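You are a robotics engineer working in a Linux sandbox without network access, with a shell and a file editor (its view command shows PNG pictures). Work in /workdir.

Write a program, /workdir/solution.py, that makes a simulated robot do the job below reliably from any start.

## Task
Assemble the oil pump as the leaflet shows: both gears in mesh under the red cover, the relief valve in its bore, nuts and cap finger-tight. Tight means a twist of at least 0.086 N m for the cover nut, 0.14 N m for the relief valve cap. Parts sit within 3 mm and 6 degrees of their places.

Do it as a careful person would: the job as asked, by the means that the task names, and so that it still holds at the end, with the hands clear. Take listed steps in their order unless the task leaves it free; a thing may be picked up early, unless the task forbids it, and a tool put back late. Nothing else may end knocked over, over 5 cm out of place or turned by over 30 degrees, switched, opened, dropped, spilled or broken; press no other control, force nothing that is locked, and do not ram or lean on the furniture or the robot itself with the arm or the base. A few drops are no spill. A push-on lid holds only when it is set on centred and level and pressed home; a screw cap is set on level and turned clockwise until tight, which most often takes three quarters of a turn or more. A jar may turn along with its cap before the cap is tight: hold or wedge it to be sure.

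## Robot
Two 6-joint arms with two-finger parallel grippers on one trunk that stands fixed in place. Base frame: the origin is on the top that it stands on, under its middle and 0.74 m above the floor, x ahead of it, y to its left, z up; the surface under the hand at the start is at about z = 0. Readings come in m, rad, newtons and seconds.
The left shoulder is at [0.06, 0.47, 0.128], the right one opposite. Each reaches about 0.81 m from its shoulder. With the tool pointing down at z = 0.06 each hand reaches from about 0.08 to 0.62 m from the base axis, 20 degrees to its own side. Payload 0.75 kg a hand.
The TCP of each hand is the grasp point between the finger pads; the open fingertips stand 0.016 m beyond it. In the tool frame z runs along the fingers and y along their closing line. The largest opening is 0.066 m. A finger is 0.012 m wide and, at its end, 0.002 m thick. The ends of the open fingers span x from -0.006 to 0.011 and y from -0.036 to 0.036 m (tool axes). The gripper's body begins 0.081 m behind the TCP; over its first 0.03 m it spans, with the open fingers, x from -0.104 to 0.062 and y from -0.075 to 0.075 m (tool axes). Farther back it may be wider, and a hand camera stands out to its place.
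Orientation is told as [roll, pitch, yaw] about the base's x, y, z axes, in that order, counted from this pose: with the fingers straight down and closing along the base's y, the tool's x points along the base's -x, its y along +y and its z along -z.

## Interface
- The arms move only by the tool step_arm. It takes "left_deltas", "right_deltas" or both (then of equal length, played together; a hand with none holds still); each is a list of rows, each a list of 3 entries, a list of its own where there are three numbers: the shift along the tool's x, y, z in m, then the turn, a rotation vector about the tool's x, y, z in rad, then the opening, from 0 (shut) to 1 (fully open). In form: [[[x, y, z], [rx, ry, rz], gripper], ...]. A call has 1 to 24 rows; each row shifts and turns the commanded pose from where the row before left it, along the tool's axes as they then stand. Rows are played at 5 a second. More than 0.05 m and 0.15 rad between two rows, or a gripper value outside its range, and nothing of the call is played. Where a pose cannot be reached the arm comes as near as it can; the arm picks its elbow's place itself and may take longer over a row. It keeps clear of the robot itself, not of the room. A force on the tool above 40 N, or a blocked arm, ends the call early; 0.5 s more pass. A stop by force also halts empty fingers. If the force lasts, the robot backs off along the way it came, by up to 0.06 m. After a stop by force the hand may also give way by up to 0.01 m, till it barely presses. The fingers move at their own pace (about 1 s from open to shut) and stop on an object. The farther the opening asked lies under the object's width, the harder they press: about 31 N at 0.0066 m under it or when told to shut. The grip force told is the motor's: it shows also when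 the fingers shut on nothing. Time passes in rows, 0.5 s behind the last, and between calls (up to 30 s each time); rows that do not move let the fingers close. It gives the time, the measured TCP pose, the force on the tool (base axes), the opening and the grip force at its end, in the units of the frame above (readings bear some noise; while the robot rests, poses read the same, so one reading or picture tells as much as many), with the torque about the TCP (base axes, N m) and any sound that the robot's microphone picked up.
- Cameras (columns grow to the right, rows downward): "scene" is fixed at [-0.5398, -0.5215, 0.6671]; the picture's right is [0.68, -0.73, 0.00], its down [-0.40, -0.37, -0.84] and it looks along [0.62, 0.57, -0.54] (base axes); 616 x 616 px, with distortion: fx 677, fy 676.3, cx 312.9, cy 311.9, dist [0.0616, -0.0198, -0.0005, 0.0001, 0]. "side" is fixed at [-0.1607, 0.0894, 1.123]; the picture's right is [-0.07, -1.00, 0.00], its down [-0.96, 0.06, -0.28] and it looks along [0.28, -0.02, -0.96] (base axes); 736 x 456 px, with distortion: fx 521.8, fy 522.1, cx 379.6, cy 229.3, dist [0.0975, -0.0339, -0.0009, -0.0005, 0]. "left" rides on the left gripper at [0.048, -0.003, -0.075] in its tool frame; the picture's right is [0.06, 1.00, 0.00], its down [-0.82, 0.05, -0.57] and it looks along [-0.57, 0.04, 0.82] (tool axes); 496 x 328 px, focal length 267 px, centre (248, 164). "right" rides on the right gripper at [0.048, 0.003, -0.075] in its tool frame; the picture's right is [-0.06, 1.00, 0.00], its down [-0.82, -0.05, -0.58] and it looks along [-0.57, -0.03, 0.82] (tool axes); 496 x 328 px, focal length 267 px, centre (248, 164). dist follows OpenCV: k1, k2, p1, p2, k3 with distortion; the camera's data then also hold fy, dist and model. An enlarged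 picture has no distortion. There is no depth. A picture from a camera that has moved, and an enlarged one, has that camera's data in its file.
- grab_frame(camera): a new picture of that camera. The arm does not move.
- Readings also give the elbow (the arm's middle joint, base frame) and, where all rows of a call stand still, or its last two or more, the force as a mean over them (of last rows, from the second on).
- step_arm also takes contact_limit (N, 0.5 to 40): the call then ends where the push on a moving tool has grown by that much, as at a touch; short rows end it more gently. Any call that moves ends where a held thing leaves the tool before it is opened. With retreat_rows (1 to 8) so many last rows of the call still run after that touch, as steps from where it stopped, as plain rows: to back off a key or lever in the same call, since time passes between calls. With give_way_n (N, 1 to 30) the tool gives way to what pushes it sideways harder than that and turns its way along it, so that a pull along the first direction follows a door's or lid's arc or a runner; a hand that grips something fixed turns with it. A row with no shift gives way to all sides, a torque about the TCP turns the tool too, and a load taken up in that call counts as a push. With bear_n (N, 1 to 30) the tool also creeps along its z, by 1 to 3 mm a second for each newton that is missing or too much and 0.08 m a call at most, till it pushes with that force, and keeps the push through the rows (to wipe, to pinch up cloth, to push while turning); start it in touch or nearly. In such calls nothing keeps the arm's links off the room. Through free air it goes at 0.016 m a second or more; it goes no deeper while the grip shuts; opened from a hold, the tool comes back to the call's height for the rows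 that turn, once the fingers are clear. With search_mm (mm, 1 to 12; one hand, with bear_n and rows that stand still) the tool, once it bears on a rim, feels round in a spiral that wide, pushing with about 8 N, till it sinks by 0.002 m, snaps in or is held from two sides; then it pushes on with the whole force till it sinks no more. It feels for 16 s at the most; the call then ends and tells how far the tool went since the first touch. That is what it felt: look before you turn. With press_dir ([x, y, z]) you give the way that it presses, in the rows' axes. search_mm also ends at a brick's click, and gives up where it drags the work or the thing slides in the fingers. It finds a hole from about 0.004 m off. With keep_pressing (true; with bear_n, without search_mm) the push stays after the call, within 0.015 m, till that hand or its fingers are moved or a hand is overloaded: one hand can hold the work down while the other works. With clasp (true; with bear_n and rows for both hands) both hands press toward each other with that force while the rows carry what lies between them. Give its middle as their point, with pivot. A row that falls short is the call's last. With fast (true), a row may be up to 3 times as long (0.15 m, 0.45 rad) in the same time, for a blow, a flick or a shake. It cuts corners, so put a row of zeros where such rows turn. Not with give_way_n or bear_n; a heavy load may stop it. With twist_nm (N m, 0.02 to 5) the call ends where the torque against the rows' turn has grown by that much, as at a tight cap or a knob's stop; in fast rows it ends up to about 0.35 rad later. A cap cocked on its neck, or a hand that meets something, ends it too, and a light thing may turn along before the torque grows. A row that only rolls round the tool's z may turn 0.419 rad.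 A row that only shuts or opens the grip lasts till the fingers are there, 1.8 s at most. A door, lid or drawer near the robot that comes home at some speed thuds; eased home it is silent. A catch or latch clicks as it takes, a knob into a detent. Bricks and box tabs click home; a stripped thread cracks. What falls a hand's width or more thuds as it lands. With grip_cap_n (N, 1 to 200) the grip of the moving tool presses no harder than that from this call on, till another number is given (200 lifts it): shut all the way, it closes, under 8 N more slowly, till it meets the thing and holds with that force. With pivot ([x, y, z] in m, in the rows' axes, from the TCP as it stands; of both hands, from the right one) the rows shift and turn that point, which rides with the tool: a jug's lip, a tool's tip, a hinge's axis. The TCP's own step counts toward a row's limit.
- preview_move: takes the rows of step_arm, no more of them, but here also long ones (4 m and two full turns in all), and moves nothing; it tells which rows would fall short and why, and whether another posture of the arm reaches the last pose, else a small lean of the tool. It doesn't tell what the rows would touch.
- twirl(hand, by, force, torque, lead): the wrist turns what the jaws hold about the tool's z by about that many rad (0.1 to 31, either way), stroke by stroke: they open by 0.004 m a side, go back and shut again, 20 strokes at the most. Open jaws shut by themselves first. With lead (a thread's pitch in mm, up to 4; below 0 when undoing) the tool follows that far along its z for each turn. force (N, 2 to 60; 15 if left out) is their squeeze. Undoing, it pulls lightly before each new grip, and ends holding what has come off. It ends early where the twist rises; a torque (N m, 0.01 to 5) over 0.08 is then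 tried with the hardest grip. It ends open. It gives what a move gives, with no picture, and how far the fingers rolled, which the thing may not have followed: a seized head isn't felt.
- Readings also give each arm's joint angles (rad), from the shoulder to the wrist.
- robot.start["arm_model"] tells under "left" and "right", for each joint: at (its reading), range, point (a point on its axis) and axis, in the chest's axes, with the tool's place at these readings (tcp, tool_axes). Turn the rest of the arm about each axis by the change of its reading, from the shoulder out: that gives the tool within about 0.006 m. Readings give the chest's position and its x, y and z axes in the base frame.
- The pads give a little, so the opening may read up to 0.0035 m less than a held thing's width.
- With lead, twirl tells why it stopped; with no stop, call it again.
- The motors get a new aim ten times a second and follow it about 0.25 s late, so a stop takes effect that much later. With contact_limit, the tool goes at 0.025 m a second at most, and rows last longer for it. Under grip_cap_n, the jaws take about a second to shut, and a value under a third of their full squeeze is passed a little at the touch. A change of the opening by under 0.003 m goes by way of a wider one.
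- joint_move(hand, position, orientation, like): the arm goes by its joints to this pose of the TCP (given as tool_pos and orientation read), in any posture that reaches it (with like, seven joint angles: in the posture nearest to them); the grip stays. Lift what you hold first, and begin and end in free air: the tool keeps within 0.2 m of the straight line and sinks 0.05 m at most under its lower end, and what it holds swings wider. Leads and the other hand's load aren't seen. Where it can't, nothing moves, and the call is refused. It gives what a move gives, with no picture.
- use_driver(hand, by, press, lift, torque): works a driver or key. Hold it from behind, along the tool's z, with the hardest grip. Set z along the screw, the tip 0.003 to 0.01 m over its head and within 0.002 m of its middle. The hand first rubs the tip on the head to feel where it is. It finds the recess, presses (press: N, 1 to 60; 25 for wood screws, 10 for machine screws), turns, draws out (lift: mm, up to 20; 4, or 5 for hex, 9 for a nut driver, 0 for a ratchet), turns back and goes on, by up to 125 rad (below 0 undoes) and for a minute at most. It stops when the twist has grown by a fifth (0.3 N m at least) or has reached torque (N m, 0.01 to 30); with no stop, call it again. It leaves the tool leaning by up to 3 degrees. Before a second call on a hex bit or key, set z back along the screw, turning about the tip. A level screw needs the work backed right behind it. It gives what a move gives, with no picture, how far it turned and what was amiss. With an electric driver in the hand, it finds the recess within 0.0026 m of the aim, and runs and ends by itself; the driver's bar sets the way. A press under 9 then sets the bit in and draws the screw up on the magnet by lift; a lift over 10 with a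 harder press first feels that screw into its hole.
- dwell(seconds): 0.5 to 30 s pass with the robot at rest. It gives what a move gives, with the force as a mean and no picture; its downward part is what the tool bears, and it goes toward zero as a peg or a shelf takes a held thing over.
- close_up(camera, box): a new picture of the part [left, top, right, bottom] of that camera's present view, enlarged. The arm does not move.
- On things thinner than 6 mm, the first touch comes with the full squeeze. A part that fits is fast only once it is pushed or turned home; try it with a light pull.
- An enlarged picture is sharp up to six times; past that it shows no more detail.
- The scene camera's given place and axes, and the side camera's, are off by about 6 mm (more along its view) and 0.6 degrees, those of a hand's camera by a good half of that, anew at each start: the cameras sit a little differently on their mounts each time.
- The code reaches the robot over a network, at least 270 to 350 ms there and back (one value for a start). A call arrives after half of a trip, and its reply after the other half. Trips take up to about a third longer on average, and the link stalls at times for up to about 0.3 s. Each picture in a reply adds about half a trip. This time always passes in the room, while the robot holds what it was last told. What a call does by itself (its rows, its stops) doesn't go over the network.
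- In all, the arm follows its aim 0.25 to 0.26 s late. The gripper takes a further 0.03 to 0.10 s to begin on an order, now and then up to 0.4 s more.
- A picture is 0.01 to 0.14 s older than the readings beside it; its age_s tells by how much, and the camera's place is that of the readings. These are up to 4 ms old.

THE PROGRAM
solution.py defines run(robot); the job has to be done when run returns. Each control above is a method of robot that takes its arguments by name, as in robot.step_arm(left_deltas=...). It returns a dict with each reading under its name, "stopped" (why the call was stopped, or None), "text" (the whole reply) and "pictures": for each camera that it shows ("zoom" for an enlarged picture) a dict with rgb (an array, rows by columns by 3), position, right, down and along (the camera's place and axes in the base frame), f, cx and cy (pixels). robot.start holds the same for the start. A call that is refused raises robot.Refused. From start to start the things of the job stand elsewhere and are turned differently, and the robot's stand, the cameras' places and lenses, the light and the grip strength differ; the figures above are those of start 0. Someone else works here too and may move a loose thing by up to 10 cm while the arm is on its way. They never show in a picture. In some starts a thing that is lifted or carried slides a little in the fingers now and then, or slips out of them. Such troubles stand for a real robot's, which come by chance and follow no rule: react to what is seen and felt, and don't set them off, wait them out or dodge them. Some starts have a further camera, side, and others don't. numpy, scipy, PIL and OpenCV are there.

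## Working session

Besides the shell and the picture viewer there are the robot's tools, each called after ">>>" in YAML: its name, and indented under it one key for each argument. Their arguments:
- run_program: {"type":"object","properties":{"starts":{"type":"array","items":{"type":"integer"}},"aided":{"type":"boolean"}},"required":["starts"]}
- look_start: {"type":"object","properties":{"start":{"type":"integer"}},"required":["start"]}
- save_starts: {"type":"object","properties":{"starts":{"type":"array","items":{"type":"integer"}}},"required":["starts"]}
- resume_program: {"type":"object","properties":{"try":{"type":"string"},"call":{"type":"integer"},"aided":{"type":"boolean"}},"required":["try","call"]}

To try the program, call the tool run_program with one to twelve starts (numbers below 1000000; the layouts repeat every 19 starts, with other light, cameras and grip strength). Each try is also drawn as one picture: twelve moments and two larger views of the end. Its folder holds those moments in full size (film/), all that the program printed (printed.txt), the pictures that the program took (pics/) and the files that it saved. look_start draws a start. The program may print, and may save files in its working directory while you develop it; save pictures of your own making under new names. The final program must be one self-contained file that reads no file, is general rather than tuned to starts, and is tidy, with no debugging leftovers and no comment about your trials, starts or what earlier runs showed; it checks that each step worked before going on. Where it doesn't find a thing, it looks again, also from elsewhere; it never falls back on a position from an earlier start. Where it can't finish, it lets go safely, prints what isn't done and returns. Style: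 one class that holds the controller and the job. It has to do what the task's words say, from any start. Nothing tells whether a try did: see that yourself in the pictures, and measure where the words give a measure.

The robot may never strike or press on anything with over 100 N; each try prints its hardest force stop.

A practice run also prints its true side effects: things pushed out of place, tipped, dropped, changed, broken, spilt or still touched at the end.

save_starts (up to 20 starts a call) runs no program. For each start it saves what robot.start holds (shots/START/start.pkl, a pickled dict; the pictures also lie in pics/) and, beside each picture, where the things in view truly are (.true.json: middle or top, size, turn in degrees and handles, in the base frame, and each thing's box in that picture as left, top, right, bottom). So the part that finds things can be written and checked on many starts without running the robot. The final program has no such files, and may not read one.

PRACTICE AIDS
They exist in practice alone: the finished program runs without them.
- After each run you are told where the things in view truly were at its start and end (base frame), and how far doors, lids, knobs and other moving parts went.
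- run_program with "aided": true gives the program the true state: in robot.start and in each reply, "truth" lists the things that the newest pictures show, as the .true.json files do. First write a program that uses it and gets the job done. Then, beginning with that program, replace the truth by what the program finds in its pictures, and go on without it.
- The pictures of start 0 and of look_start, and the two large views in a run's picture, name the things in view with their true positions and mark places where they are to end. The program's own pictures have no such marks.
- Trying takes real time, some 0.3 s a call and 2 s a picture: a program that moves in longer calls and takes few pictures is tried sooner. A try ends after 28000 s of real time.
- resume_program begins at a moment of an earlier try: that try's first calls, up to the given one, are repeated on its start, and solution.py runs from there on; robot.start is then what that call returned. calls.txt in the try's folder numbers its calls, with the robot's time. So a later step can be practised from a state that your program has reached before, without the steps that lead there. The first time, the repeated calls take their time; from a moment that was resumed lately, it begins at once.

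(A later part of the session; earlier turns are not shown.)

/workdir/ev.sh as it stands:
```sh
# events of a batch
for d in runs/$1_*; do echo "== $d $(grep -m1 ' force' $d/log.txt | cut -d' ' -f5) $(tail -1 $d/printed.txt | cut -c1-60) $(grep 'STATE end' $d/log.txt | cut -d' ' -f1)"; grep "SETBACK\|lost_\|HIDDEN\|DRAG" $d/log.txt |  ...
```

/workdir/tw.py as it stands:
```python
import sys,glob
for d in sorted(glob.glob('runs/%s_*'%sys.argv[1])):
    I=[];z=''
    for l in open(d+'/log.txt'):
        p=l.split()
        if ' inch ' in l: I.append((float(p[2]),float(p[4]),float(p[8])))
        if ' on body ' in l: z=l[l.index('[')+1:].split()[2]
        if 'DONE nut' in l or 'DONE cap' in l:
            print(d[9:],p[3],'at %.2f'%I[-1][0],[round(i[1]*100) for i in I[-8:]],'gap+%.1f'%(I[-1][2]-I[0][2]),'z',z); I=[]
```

>>> run_program:
  starts: [77,78,79,80,81,82,83,84,85,86,94,93]
  aided: true

```text
start 77: the program ran to its end; ended at 740 s after 378 calls; force stops 0; side effects: none; picture: runs/033_start77/film.png
truly, at the start (base frame, m): oil pump body middle [0.045, -0.3, 0.039], turned -169.0 degrees; drive gear middle [0.123, 0.179, 0.035], turned 133.0 degrees; idler gear middle [0.328, 0.267, 0.025], turned 109.0 degrees; pump cover middle [0.147, 0.014, 0.013], turned -90.0 degrees; relief plunger middle [0.233, -0.04, 0.018], turned 51.0 degrees; relief spring middle [0.171, -0.253, 0.014], turned 118.0 degrees; cover nut middle [0.231, -0.192, 0.006], turned 90.0 degrees; cover nut middle [0.27, -0.044, 0.006], turned -165.0 degrees; relief valve cap middle [0.111, -0.117, 0.017], turned -32.0 degrees; duct tape middle [0.5, -0.35, 0.024], turned -78.0 degrees
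truly, at the end (base frame, m): oil pump body middle [0.044, -0.268, 0.039], turned -169.0 degrees; drive gear middle [0.059, -0.253, 0.047], turned -18.0 degrees; idler gear middle [0.025, -0.259, 0.037], turned 130.0 degrees; pump cover middle [0.042, -0.256, 0.061], turned -169.0 degrees; relief plunger middle [0.233, -0.04, 0.018], turned 51.0 degrees; relief spring middle [0.171, -0.253, 0.014], turned 118.0 degrees; cover nut middle [0.231, -0.192, 0.006], turned 90.0 degrees; cover nut middle [-0.006, -0.266, 0.075], turned 36.0 degrees; relief valve cap middle [0.111, -0.117, 0.017], turned -32.0 degrees; duct tape middle [0.5, -0.35, 0.024], turned -78.0 degrees
Not done: nut, nut, plunger, spring, cap; the nut cannot be found.

start 78: the program ran to its end; ended at 1063 s after 568 calls; force stops 0; side effects: none; picture: runs/033_start78/film.png
truly, at the start (base frame, m): oil pump body middle [0.203, -0.011, 0.039], turned 114.0 degrees; drive gear middle [0.118, -0.195, 0.035], turned -60.0 degrees; idler gear middle [0.182, 0.279, 0.025], turned -37.0 degrees; pump cover middle [0.092, 0.167, 0.013], turned -32.0 degrees; relief plunger middle [0.318, -0.403, 0.018], turned -127.0 degrees; relief spring middle [0.215, -0.137, 0.014], turned 153.0 degrees; cover nut middle [0.05, -0.102, 0.006], turned 62.0 degrees; cover nut middle [0.067, -0.255, 0.006], turned -72.0 degrees; relief valve cap middle [0.274, -0.123, 0.017], turned -3.0 degrees; leaflet middle [0.44, -0.085, 0.133], turned -92.0 degrees; duct tape middle [0.5, -0.45, 0.024], turned -78.0 degrees
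truly, at the end (base frame, m): oil pump body middle [0.2, -0.011, 0.039], turned 113.0 degrees; drive gear middle [0.217, -0.022, 0.047], turned -69.0 degrees; idler gear middle [0.203, 0.01, 0.037], turned -47.0 degrees; pump cover middle [0.21, -0.006, 0.061], turned 113.0 degrees; relief plunger middle [0.164, -0.025, 0.052], turned -103.0 degrees; relief spring middle [0.164, -0.025, 0.062], turned 130.0 degrees; cover nut middle [0.191, 0.039, 0.067], turned 57.0 degrees; cover nut middle [0.229, -0.051, 0.067], turned -110.0 degrees; relief valve cap middle [0.164, -0.025, 0.065], turned -136.0 degrees; duct tape middle [0.5, -0.45, 0.024], turned -78.0 degrees; leaflet middle [0.44, -0.085, 0.133], turned -92.0 degrees
The oil pump is assembled.

start 79: the program ran to its end; ended at 1014 s after 585 calls; force stops 0; side effects: none; picture: runs/033_start79/film.png
truly, at the start (base frame, m): oil pump body middle [0.094, -0.198, 0.039], turned 147.0 degrees; drive gear middle [0.085, -0.016, 0.035], turned 67.0 degrees; idler gear middle [0.236, 0.399, 0.025], turned 71.0 degrees; pump cover middle [0.129, 0.204, 0.013], turned 170.0 degrees; relief plunger middle [0.272, -0.032, 0.018], turned 49.0 degrees; relief spring middle [0.143, -0.085, 0.014], turned -3.0 degrees; cover nut middle [0.119, -0.362, 0.006], turned 52.0 degrees; cover nut middle [0.39, -0.204, 0.006], turned 2.0 degrees; relief valve cap middle [0.235, 0.025, 0.017], turned -41.0 degrees; leaflet middle [0.447, 0.059, 0.133], turned -80.0 degrees; duct tape middle [0.5, -0.35, 0.024], turned -78.0 degrees
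truly, at the end (base frame, m): oil pump body middle [0.092, -0.201, 0.039], turned 146.0 degrees; drive gear middle [0.112, -0.201, 0.047], turned -168.0 degrees; idler gear middle [0.084, -0.181, 0.037], turned -99.0 degrees; pump cover middle [0.098, -0.191, 0.061], turned 146.0 degrees; relief plunger middle [0.07, -0.232, 0.052], turned 64.0 degrees; relief spring middle [0.07, -0.232, 0.062], turned -1.0 degrees; cover nut middle [0.058, -0.163, 0.067], turned -32.0 degrees; cover nut middle [0.139, -0.219, 0.067], turned -108.0 degrees; relief valve cap middle [0.07, -0.232, 0.065], turned -39.0 degrees; duct tape middle [0.5, -0.35, 0.024], turned -78.0 degrees; leaflet middle [0.447, 0.059, 0.133], turned -80.0 degrees
The oil pump is assembled.

start 80: the program ran to its end; ended at 1191 s after 672 calls; force stops 0; side effects: none; picture: runs/033_start80/film.png
truly, at the start (base frame, m): oil pump body middle [0.152, -0.289, 0.039], turned -172.0 degrees; drive gear middle [0.159, 0.113, 0.035], turned 33.0 degrees; idler gear middle [0.297, 0.398, 0.025], turned -116.0 degrees; pump cover middle [0.053, 0.256, 0.013], turned 173.0 degrees; relief plunger middle [0.112, 0.061, 0.018], turned -175.0 degrees; relief spring middle [0.302, -0.248, 0.014], turned -60.0 degrees; cover nut middle [0.006, -0.136, 0.006], turned 123.0 degrees; cover nut middle [0.214, -0.011, 0.006], turned 26.0 degrees; relief valve cap middle [0.13, -0.073, 0.017], turned 128.0 degrees; duct tape middle [0.5, -0.35, 0.024], turned -78.0 degrees; leaflet middle [0.435, 0.082, 0.133], turned -108.0 degrees
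truly, at the end (base frame, m): oil pump body middle [0.149, -0.298, 0.039], turned -172.0 degrees; drive gear middle [0.165, -0.284, 0.047], turned 39.0 degrees; idler gear middle [0.13, -0.288, 0.037], turned 139.0 degrees; pump cover middle [0.147, -0.286, 0.061], turned -172.0 degrees; relief plunger middle [0.154, -0.336, 0.052], turned 177.0 degrees; relief spring middle [0.155, -0.335, 0.062], turned 14.0 degrees; cover nut middle [0.196, -0.279, 0.067], turned -140.0 degrees; cover nut middle [0.099, -0.293, 0.067], turned -69.0 degrees; relief valve cap middle [0.154, -0.336, 0.065], turned 146.0 degrees; duct tape middle [0.5, -0.35, 0.024], turned -78.0 degrees; leaflet middle [0.435, 0.082, 0.133], turned -108.0 degrees
The oil pump is assembled.

start 81: the program ran to its end; ended at 1066 s after 611 calls; force stops 0; side effects: none; picture: runs/033_start81/film.png
truly, at the start (base frame, m): oil pump body middle [0.181, 0.042, 0.039], turned -132.0 degrees; drive gear middle [0.188, 0.178, 0.035], turned -6.0 degrees; idler gear middle [0.003, 0.226, 0.025], turned 106.0 degrees; pump cover middle [0.101, 0.254, 0.013], turned 74.0 degrees; relief plunger middle [0.118, -0.206, 0.018], turned 131.0 degrees; relief spring middle [0.033, -0.115, 0.014], turned 91.0 degrees; cover nut middle [0.225, -0.075, 0.006], turned 115.0 degrees; cover nut middle [0.068, -0.33, 0.006], turned 70.0 degrees; relief valve cap middle [0.126, -0.101, 0.017], turned 77.0 degrees; leaflet middle [0.436, 0.095, 0.133], turned -89.0 degrees; duct tape middle [0.5, -0.35, 0.024], turned -78.0 degrees
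truly, at the end (base frame, m): oil pump body middle [0.18, 0.048, 0.039], turned -131.0 degrees; drive gear middle [0.183, 0.068, 0.047], turned -26.0 degrees; idler gear middle [0.16, 0.042, 0.037], turned -111.0 degrees; pump cover middle [0.171, 0.055, 0.061], turned -131.0 degrees; relief plunger middle [0.209, 0.023, 0.052], turned 177.0 degrees; relief spring middle [0.209, 0.023, 0.062], turned -55.0 degrees; cover nut middle [0.204, 0.092, 0.067], turned 31.0 degrees; cover nut middle [0.139, 0.019, 0.067], turned -59.0 degrees; relief valve cap middle [0.209, 0.022, 0.065], turned 125.0 degrees; duct tape middle [0.5, -0.35, 0.024], turned -78.0 degrees; leaflet middle [0.436, 0.095, 0.133], turned -89.0 degrees
The oil pump is assembled.

start 82: the program ran to its end; ended at 1134 s after 590 calls; force stops 0; side effects: none; picture: runs/033_start82/film.png
truly, at the start (base frame, m): oil pump body middle [0.133, -0.113, 0.039], turned 90.0 degrees; drive gear middle [0.087, 0.053, 0.035], turned -175.0 degrees; idler gear middle [0.219, 0.064, 0.025], turned -129.0 degrees; pump cover middle [0.097, 0.268, 0.013], turned -115.0 degrees; relief plunger middle [0.212, -0.437, 0.018], turned 139.0 degrees; relief spring middle [0.105, -0.251, 0.014], turned 21.0 degrees; cover nut middle [0.021, -0.313, 0.006], turned 177.0 degrees; cover nut middle [0.109, -0.21, 0.006], turned 121.0 degrees; relief valve cap middle [0.231, -0.026, 0.017], turned -76.0 degrees; duct tape middle [0.5, -0.45, 0.024], turned -78.0 degrees
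truly, at the end (base frame, m): oil pump body middle [0.131, -0.118, 0.039], turned 90.0 degrees; drive gear middle [0.143, -0.135, 0.047], turned -85.0 degrees; idler gear middle [0.143, -0.1, 0.037], turned -41.0 degrees; pump cover middle [0.143, -0.118, 0.061], turned 90.0 degrees; relief plunger middle [0.093, -0.118, 0.052], turned 136.0 degrees; relief spring middle [0.093, -0.117, 0.062], turned -32.0 degrees; cover nut middle [0.143, -0.167, 0.068], turned 138.0 degrees; cover nut middle [0.143, -0.069, 0.067], turned -31.0 degrees; relief valve cap middle [0.093, -0.118, 0.065], turned -114.0 degrees; duct tape middle [0.5, -0.45, 0.024], turned -78.0 degrees
The oil pump is assembled.

start 83: the program ran to its end; ended at 1061 s after 582 calls; force stops 0; side effects: none; picture: runs/033_start83/film.png
truly, at the start (base frame, m): oil pump body middle [0.124, 0.108, 0.039], turned -84.0 degrees; drive gear middle [0.103, -0.03, 0.035], turned -17.0 degrees; idler gear middle [0.249, 0.239, 0.025], turned 165.0 degrees; pump cover middle [0.046, 0.316, 0.013], turned -1.0 degrees; relief plunger middle [0.32, -0.282, 0.018], turned -134.0 degrees; relief spring middle [0.297, 0.083, 0.014], turned 173.0 degrees; cover nut middle [0.142, -0.159, 0.006], turned -72.0 degrees; cover nut middle [0.183, -0.017, 0.006], turned 153.0 degrees; relief valve cap middle [0.233, -0.088, 0.017], turned -20.0 degrees; leaflet middle [0.432, 0.009, 0.133], turned -93.0 degrees; duct tape middle [0.5, -0.35, 0.024], turned -78.0 degrees
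truly, at the end (base frame, m): oil pump body middle [0.123, 0.115, 0.039], turned -83.0 degrees; drive gear middle [0.109, 0.131, 0.047], turned -84.0 degrees; idler gear middle [0.114, 0.096, 0.037], turned -64.0 degrees; pump cover middle [0.111, 0.113, 0.061], turned -83.0 degrees; relief plunger middle [0.161, 0.119, 0.052], turned 171.0 degrees; relief spring middle [0.161, 0.118, 0.062], turned -176.0 degrees; cover nut middle [0.117, 0.065, 0.067], turned -102.0 degrees; cover nut middle [0.106, 0.162, 0.067], turned 140.0 degrees; relief valve cap middle [0.161, 0.119, 0.065], turned 13.0 degrees; duct tape middle [0.5, -0.35, 0.024], turned -78.0 degrees
The oil pump is assembled.

start 84: the program ran to its end; ended at 1144 s after 671 calls; force stops 0; side effects: none; picture: runs/033_start84/film.png
truly, at the start (base frame, m): oil pump body middle [0.133, -0.013, 0.039], turned -176.0 degrees; drive gear middle [0.031, -0.327, 0.028], turned -179.0 degrees; idler gear middle [0.161, -0.123, 0.025], turned -94.0 degrees; pump cover middle [0.203, -0.274, 0.013], turned 35.0 degrees; relief plunger middle [0.025, -0.104, 0.018], turned -116.0 degrees; relief spring middle [0.104, 0.257, 0.014], turned 96.0 degrees; cover nut middle [0.247, 0.09, 0.006], turned -126.0 degrees; cover nut middle [0.198, 0.348, 0.006], turned 70.0 degrees; relief valve cap middle [0.114, 0.121, 0.017], turned -137.0 degrees
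truly, at the end (base frame, m): oil pump body middle [0.133, -0.01, 0.039], turned -177.0 degrees; drive gear middle [0.15, 0.003, 0.047], turned 62.0 degrees; idler gear middle [0.115, 0.001, 0.037], turned -145.0 degrees; pump cover middle [0.132, 0.001, 0.061], turned -176.0 degrees; relief plunger middle [0.135, -0.048, 0.052], turned 4.0 degrees; relief spring middle [0.135, -0.048, 0.062], turned -128.0 degrees; cover nut middle [0.181, 0.004, 0.067], turned 113.0 degrees; cover nut middle [0.083, -0.001, 0.067], turned 125.0 degrees; relief valve cap middle [0.135, -0.048, 0.065], turned -7.0 degrees; door lever middle [0.511, -0.672, 0.281], turned to -0.0 degrees (shut 0.0, open 40.0)
truly, parts that move: door lever turns from 0 (shut) to 40 (open) degrees: -0 at the start, -0 to -0 on the way, -0 at the end
The oil pump is assembled.

start 85: the program ran to its end; ended at 1120 s after 635 calls; force stops 0; side effects: none; picture: runs/033_start85/film.png
truly, at the start (base frame, m): oil pump body middle [0.052, -0.165, 0.039], turned 16.0 degrees; drive gear middle [0.25, 0.159, 0.035], turned -86.0 degrees; idler gear middle [0.14, 0.105, 0.025], turned -156.0 degrees; pump cover middle [0.139, 0.334, 0.013], turned 96.0 degrees; relief plunger middle [0.163, -0.27, 0.018], turned -125.0 degrees; relief spring middle [0.026, -0.307, 0.014], turned -66.0 degrees; cover nut middle [0.217, -0.024, 0.006], turned 146.0 degrees; cover nut middle [0.228, -0.092, 0.006], turned -35.0 degrees; relief valve cap middle [0.158, -0.051, 0.017], turned -8.0 degrees; duct tape middle [0.5, -0.35, 0.024], turned -78.0 degrees
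truly, at the end (base frame, m): oil pump body middle [0.054, -0.171, 0.039], turned 13.0 degrees; drive gear middle [0.039, -0.186, 0.047], turned -151.0 degrees; idler gear middle [0.073, -0.178, 0.037], turned -57.0 degrees; pump cover middle [0.056, -0.182, 0.061], turned 12.0 degrees; relief plunger middle [0.046, -0.134, 0.052], turned 123.0 degrees; relief spring middle [0.045, -0.133, 0.062], turned 132.0 degrees; cover nut middle [0.104, -0.172, 0.067], turned -152.0 degrees; cover nut middle [0.008, -0.193, 0.067], turned 118.0 degrees; relief valve cap middle [0.045, -0.134, 0.065], turned -97.0 degrees; duct tape middle [0.5, -0.35, 0.024], turned -78.0 degrees
The oil pump is assembled.

start 86: the program ran to its end; ended at 1332 s after 654 calls; force stops 0; side effects: none; picture: runs/033_start86/film.png
truly, at the start (base frame, m): oil pump body middle [0.172, 0.052, 0.039], turned -84.0 degrees; drive gear middle [0.111, 0.313, 0.02], turned 88.0 degrees; idler gear middle [0.313, 0.318, 0.025], turned 16.0 degrees; pump cover middle [0.079, 0.215, 0.013], turned 165.0 degrees; relief plunger middle [0.028, -0.277, 0.018], turned -177.0 degrees; relief spring middle [0.207, -0.072, 0.014], turned -75.0 degrees; cover nut middle [0.052, -0.096, 0.006], turned 31.0 degrees; cover nut middle [0.157, -0.234, 0.006], turned -33.0 degrees; relief valve cap middle [0.109, -0.349, 0.017], turned 127.0 degrees; leaflet middle [0.382, -0.086, 0.133], turned -89.0 degrees; duct tape middle [0.5, -0.4, 0.024], turned -78.0 degrees
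truly, at the end (base frame, m): oil pump body middle [0.169, 0.053, 0.039], turned -83.0 degrees; drive gear middle [0.156, 0.069, 0.047], turned 25.0 degrees; idler gear middle [0.16, 0.034, 0.037], turned 115.0 degrees; pump cover middle [0.158, 0.052, 0.061], turned -83.0 degrees; relief plunger middle [0.208, 0.057, 0.052], turned -91.0 degrees; relief spring middle [0.207, 0.058, 0.062], turned 47.0 degrees; cover nut middle [0.152, 0.1, 0.067], turned 19.0 degrees; cover nut middle [0.163, 0.003, 0.067], turned -54.0 degrees; relief valve cap middle [0.207, 0.057, 0.065], turned -96.0 degrees; duct tape middle [0.5, -0.4, 0.024], turned -78.0 degrees; leaflet middle [0.382, -0.086, 0.133], turned -89.0 degrees
The oil pump is assembled.

start 94: the program ran to its end; ended at 1095 s after 585 calls; force stops 0; side effects: none; picture: runs/033_start94/film.png
truly, at the start (base frame, m): oil pump body middle [0.236, 0.107, 0.039], turned 83.0 degrees; drive gear middle [0.107, -0.017, 0.035], turned 92.0 degrees; idler gear middle [0.221, 0.411, 0.025], turned -96.0 degrees; pump cover middle [0.049, 0.327, 0.013], turned 33.0 degrees; relief plunger middle [0.135, -0.1, 0.018], turned 71.0 degrees; relief spring middle [-0.001, -0.163, 0.014], turned 48.0 degrees; cover nut middle [0.241, -0.292, 0.006], turned 48.0 degrees; cover nut middle [0.089, -0.251, 0.006], turned 167.0 degrees; relief valve cap middle [0.116, -0.341, 0.017], turned 83.0 degrees; leaflet middle [0.416, 0.158, 0.133], turned -90.0 degrees; duct tape middle [0.5, -0.35, 0.024], turned -78.0 degrees
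truly, at the end (base frame, m): oil pump body middle [0.234, 0.111, 0.039], turned 82.0 degrees; drive gear middle [0.243, 0.092, 0.047], turned -145.0 degrees; idler gear middle [0.248, 0.127, 0.037], turned -178.0 degrees; pump cover middle [0.246, 0.109, 0.061], turned 81.0 degrees; relief plunger middle [0.196, 0.116, 0.052], turned 3.0 degrees; relief spring middle [0.197, 0.116, 0.062], turned 146.0 degrees; cover nut middle [0.238, 0.061, 0.067], turned 173.0 degrees; cover nut middle [0.253, 0.158, 0.067], turned 141.0 degrees; relief valve cap middle [0.196, 0.117, 0.065], turned -35.0 degrees; duct tape middle [0.5, -0.35, 0.024], turned -78.0 degrees; leaflet middle [0.416, 0.158, 0.133], turned -90.0 degrees
The oil pump is assembled.

start 93: the program ran to its end; ended at 1171 s after 618 calls; force stops 0; side effects: none; picture: runs/033_start93/film.png
truly, at the start (base frame, m): oil pump body middle [0.121, -0.161, 0.039], turned 156.0 degrees; drive gear middle [0.098, 0.16, 0.018], turned -96.0 degrees; idler gear middle [0.157, 0.283, 0.025], turned 51.0 degrees; pump cover middle [0.048, 0.21, 0.013], turned -116.0 degrees; relief plunger middle [0.202, -0.018, 0.018], turned 38.0 degrees; relief spring middle [0.081, 0.051, 0.014], turned -156.0 degrees; cover nut middle [0.234, -0.239, 0.006], turned -1.0 degrees; cover nut middle [0.201, -0.408, 0.006], turned 93.0 degrees; relief valve cap middle [0.213, -0.305, 0.017], turned -87.0 degrees; leaflet middle [0.391, -0.085, 0.133], turned -100.0 degrees; duct tape middle [0.5, -0.45, 0.024], turned -78.0 degrees
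truly, at the end (base frame, m): oil pump body middle [0.119, -0.165, 0.039], turned 155.0 degrees; drive gear middle [0.14, -0.162, 0.047], turned 34.0 degrees; idler gear middle [0.108, -0.147, 0.037], turned -68.0 degrees; pump cover middle [0.124, -0.154, 0.061], turned 155.0 degrees; relief plunger middle [0.102, -0.2, 0.052], turned 45.0 degrees; relief spring middle [0.102, -0.199, 0.062], turned -110.0 degrees; cover nut middle [0.08, -0.134, 0.067], turned 157.0 degrees; cover nut middle [0.168, -0.176, 0.067], turned -143.0 degrees; relief valve cap middle [0.102, -0.2, 0.065], turned 28.0 degrees; duct tape middle [0.5, -0.45, 0.024], turned -78.0 degrees; leaflet middle [0.391, -0.085, 0.133], turned -100.0 degrees
The oil pump is assembled.
```

```bash
cd /workdir; ls; ls runs | tail -30; wc -l src/*; sh ev.sh 033; python3 tw.py 033; grep -E "noway|NO" tmp/a2.txt | head; wc tmp/a2.txt
```

```text
__pycache__
dbg.py
dev.py
dr.py
drop.py
ed.py
ev.sh
exp1.py
exp10.py
exp11.py
exp12.py
exp2.py
exp3.py
exp4.py
exp5.py
exp6.py
exp7.py
exp8.py
exp9.py
fake.py
fin.sh
fric.py
full.py
hs.py
layouts.txt
lg.sh
mk.sh
mont.py
mv.py
pics
plot.py
rect.py
runs
seg.sh
shots
skip.py
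solution.py
src
start0
t1.py
t10.py
t11.py
t12.py
t13.py
t14.py
t15.py
t16.py
t17.py
t18.py
t19.py
t2.py
t20.py
t21.py
t22.py
t23.py
t24.py
t25.py
t26.py
t27.py
t28.py
t29.py
t29b.py
t3.py
t30.py
t31.py
t32.py
t33.py
t34.py
t35.py
t36.py
t37.py
t4.py
t40.py
t41.py
t42.py
t43.py
t44.py
t45.py
t46.py
t5.py
t6.py
t7.py
t8.py
t9.py
tmp
tw.py
var.py
030_start63
030_start64
030_start66
030_start67
031_start67
031_start68
031_start69
031_start70
031_start71
031_start72
031_start73
031_start74
031_start75
031_start76
031_start77
031_start78
032_start0
032_start78
033_start77
033_start78
033_start79
033_start80
033_start81
033_start82
033_start83
033_start84
033_start85
033_start86
033_start93
033_start94
   112 src/a_geom.py
   285 src/b_shapes.py
   198 src/c_view.py
   300 src/d_arm.py
   148 src/e_find.py
   315 src/f_bench.py
   759 src/g_job.py
  2117 total
== runs/033_start77 32.3 Not done: nut, nut, plunger, spring, cap; the nut cannot be  378:740/1064
48:104/254 DRAG right [  47.67 -258.07    0.  ] 155.8
121:251/446 #49 lost_idler share 0.039 585 T [341.61 251.61   4.16] yaw -5.4 tilt 6.4 lm 7
126:251/481 SETBACK the idler was not where it had been
178:355/611 #66 lost_glimpse share 0.787 253 T [  46.97 -259.05   -0.11] yaw -168.2 tilt 0.0 lm 12
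182:359/616 #68 lost_glimpse share 0.8 255 T [  46.68 -259.32   -0.  ] yaw -168.2 tilt 0.0 lm 12
220:426/708 SETBACK the right arm was stopped: stopped in row 3 (right hand): the held thing left the tool; the commande
== runs/033_start78 32.3 The oil pump is assembled. 568:1063/1713
142:340/774 #54 lost_glimpse share 0.801 266 T [209.68  -5.86  -0.12] yaw 114.2 tilt 0.0 lm 11
145:343/778 #56 lost_glimpse share 0.873 276 T [210.64  -6.42  -0.28] yaw 114.1 tilt 0.0 lm 11
== runs/033_start79 27.9 The oil pump is assembled. 585:1014/1527
138:273/465 #54 lost_cover share 0.089 448 T [125.8  211.22   5.64] yaw 176.9 tilt 5.0 lm 0
141:273/476 SETBACK the cover was not where it had been
157:309/515 #61 lost_glimpse share 0.744 172 T [ 100.54 -189.77    0.13] yaw 147.8 tilt 0.0 lm 6
160:312/520 #63 lost_glimpse share 0.81 189 T [ 100.46 -189.83    0.41] yaw 147.8 tilt 0.0 lm 6
== runs/033_start80 32.6 The oil pump is assembled. 672:1191/1829
66:139/306 SETBACK the right arm was stopped: stopped in row 8 (right hand): the held thing left the tool; the commanded
108:261/613 SETBACK the right arm was stopped: stopped in row 9 (right hand): the held thing left the tool; the commande
231:482/851 #76 lost_cover share 0.1 482 T [237.78 130.75  -4.55] yaw 114.3 tilt 6.8 lm 15
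233:482/855 SETBACK the cover was not where it had been
249:509/878 #83 lost_glimpse share 0.726 117 T [ 151.54 -278.2     0.06] yaw -171.8 tilt 0.0 lm 5
253:513/884 #85 lost_glimpse share 0.909 165 T [ 151.35 -278.46    0.11] yaw -171.8 tilt 0.0 lm 5
== runs/033_start81 21.4 The oil pump is assembled. 611:1066/1570
128:244/472 #50 lost_glimpse share 0.777 282 T [172.93  51.29   0.08] yaw -131.2 tilt 0.0 lm 4
132:248/477 #52 lost_glimpse share 0.82 311 T [172.59  51.75   0.05] yaw -131.3 tilt 0.0 lm 4
287:516/826 SETBACK the fingers did not close well on the nut
292:523/834 #79 lost_nut share 0.315 216 T [208.37 -85.47  -5.97] yaw 51.0 tilt 6.6 lm 12
309:548/878 SETBACK the nut was not where it had been
== runs/033_start82 32.8 The oil pump is assembled. 590:1134/1880
71:205/579 SETBACK the drive did not go in
96:284/754 #43 lost_idler share 0.0 565 T [217.64  71.04   0.4 ] yaw 28.6 tilt 3.1 lm 7
99:284/765 SETBACK the idler was not where it had been
170:426/908 #66 lost_glimpse share 0.827 277 T [ 146.09 -116.32   -0.13] yaw 90.1 tilt 0.0 lm 11
174:430/913 #68 lost_glimpse share 0.814 345 T [ 145.94 -116.52   -0.3 ] yaw 90.1 tilt 0.0 lm 11
== runs/033_start83 33.4 The oil pump is assembled. 582:1060/1720
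141:302/682 #50 lost_glimpse share 0.734 304 T [111.68 108.68   0.03] yaw -84.9 tilt 0.0 lm 10
144:305/686 #52 lost_glimpse share 0.765 268 T [111.84 107.48   0.02] yaw -85.0 tilt 0.0 lm 10
293:564/1016 SETBACK the fingers did not close well on the nut
295:568/1021 #78 lost_nut share 0.043 419 T [186.98 -20.19   1.89] yaw 31.1 tilt 3.5 lm None
297:568/1024 SETBACK the nut was not where it had been
== runs/033_start84 29.0 The oil pump is assembled. 671:1144/1829
96:210/558 #40 lost_idler share 0.015 550 T [ 158.3  -127.38    0.2 ] yaw 26.1 tilt 2.1 lm 9
118:247/664 SETBACK the idler was not where it had been
168:344/775 #60 lost_glimpse share 0.83 230 T [134.75  -2.17   0.1 ] yaw -176.3 tilt 0.0 lm 6
171:346/778 #62 lost_glimpse share 0.84 319 T [134.74  -2.42   0.28] yaw -176.2 tilt 0.0 lm 6
211:409/848 SETBACK the nut did not go in
== runs/033_start85 33.2 The oil pump is assembled. 635:1120/1629
110:219/420 #46 lost_idler share 0.003 587 T [143.51 108.27   5.52] yaw 16.2 tilt 1.3 lm 7
114:219/455 SETBACK the idler was not where it had been
194:378/635 #69 lost_glimpse share 0.771 214 T [  54.69 -176.08    0.18] yaw 15.9 tilt 0.0 lm 5
197:381/639 #71 lost_glimpse share 0.698 205 T [  54.9  -176.3     0.21] yaw 15.9 tilt 0.0 lm 5
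== runs/033_start86 33.0 The oil pump is assembled. 654:1332/2081
49:132/336 SETBACK the drive calls for another grip
73:195/469 #29 lost_drive share 0.339 744 T [ 61.33 122.29   1.71] yaw 103.5 tilt 40.6 lm None
104:314/817 SETBACK the drive did not go in
183:509/1099 #65 lost_glimpse share 0.828 169 T [165.04  52.17   0.02] yaw -83.6 tilt 0.0 lm 14
188:515/1105 #67 lost_glimpse share 0.834 271 T [165.73  52.51   0.06] yaw -83.6 tilt 0.0 lm 14
== runs/033_start93 32.9 The oil pump is assembled. 618:1171/1709
169:397/700 #58 lost_cover share 0.115 433 T [ 60.87 214.26   0.97] yaw -109.9 tilt 5.5 lm 0
171:397/707 SETBACK the cover was not where it had been
206:464/767 #71 lost_glimpse share 0.829 222 T [ 124.87 -153.61    0.06] yaw 155.7 tilt 0.0 lm 10
209:467/771 #73 lost_glimpse share 0.847 255 T [ 124.7  -153.43    0.12] yaw 155.7 tilt 0.0 lm 10
== runs/033_start94 33.0 The oil pump is assembled. 585:1094/1701
128:301/661 #47 lost_glimpse share 0.854 445 T [249.43 108.4   -0.22] yaw 84.0 tilt 0.0 lm 6
131:304/665 #49 lost_glimpse share 0.899 497 T [249.94 108.24  -0.27] yaw 84.0 tilt 0.0 lm 6
start78 nut at -0.27 [6, 1, 4, 8, 17, 12, 20, 20] gap+0.0 z 0.49
start78 nut at -0.61 [3, 6, 9, 4, 18, 15, 17, 26] gap+0.0 z 1.14
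start78 cap at 0.07 [6, 8, 10, 14, 16, 21, 28, 26] gap+0.0 z -0.74
start79 nut at -0.45 [10, 3, 7, 10, 14, 10, 22, 27] gap+0.0 z 0.33
start79 nut at -0.46 [2, 3, -1, 4, 8, 10, 27, 28] gap+0.0 z 1.43
start79 cap at 0.16 [3, 8, 13, 7, 17, 21, 26, 25] gap+0.0 z -0.76
start80 nut at -0.60 [9, 7, 3, 4, 4, 10, 24, 29] gap+0.1 z 0.4
start80 nut at -0.56 [5, 9, 5, 9, 15, 17, 18, 26] gap+0.0 z 0.81
start80 cap at -0.26 [5, -1, 9, 8, 18, 20, 28, 26] gap+0.0 z -0.92
start81 nut at -0.69 [0, -2, 1, 7, 11, 16, 21, 24] gap+0.0 z 0.15
start81 nut at -0.72 [4, 1, 2, 5, 8, 16, 31, 37] gap+0.0 z 0.8
start81 cap at -0.12 [0, 9, 18, 19, 19, 26, 17, 29] gap+0.3 z -1.03
start82 nut at -0.65 [2, 8, 1, 4, 9, 20, 25, 36] gap+0.4 z 0.17
start82 nut at -0.62 [2, 1, 4, 9, 7, 12, 20, 24] gap+0.4 z 1.22
start82 cap at -0.19 [9, 7, 10, 16, 20, 21, 24, 29] gap+0.0 z -1.12
start83 nut at -0.46 [1, 5, -2, 3, 10, 14, 25, 31] gap+0.0 z 0.43
start83 nut at -0.46 [2, 2, 4, 7, 10, 18, 21, 29] gap+0.2 z 1.07
start83 cap at -0.19 [7, 3, 9, 16, 15, 19, 28, 26] gap+0.0 z -0.87
start84 nut at -0.87 [2, 5, 0, 7, 16, 13, 16, 21] gap+0.0 z 1.01
start84 nut at -1.11 [0, 3, 4, 4, 11, 16, 18, 22] gap+0.1 z 0.36
start84 cap at -0.26 [5, 4, 6, 7, 17, 22, 22, 31] gap+0.0 z -1.08
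start85 nut at -0.72 [2, 12, -1, 10, 6, 22, 22, 27] gap+0.0 z 0.68
start85 nut at -0.56 [1, 8, 7, 6, 13, 19, 19, 31] gap+0.0 z 0.84
start85 cap at 0.13 [6, 7, 8, 12, 20, 17, 25, 27] gap+0.0 z -0.12
start86 nut at -1.89 [-2, 9, 0, 3, 9, 18, 20, 31] gap+0.2 z 0.53
start86 nut at -0.77 [1, -2, 5, 7, 16, 11, 27, 21] gap+0.4 z 1.52
start86 cap at -0.32 [4, 3, 9, 18, 18, 22, 22, 28] gap+0.0 z -0.71
start93 nut at -0.55 [6, 3, 7, 9, 12, 15, 13, 26] gap+0.0 z 0.4
start93 nut at -0.39 [5, 5, 4, 5, 9, 23, 20, 30] gap+0.0 z 1.
start93 cap at 0.08 [10, 9, 14, 16, 16, 28, 20, 30] gap+0.0 z -1.17
start94 nut at -0.30 [2, 4, 2, 5, 16, 16, 25, 27] gap+0.3 z 1.09
start94 nut at -0.42 [3, 5, -3, 8, 13, 14, 22, 17] gap+0.3 z 1.01
start94 cap at 0.00 [5, 1, 3, 10, 17, 23, 27, 29] gap+0.0 z -1.24
188: 8 drive 112 [ -23. -316.]: R/72 NOWAYOUT 9s
249: 13 idler 90 [354. 313.]: L/60 NOWAYOUT 1s
287: 17 drive 44 [ 77. 124.]: R/0 noway R/0 noway L/24 in 21s
293: 1 idler 90 [430. 285.]: L/60 noway L/60 NOWAYOUT 8s
  429  4420 19992 tmp/a2.txt
```

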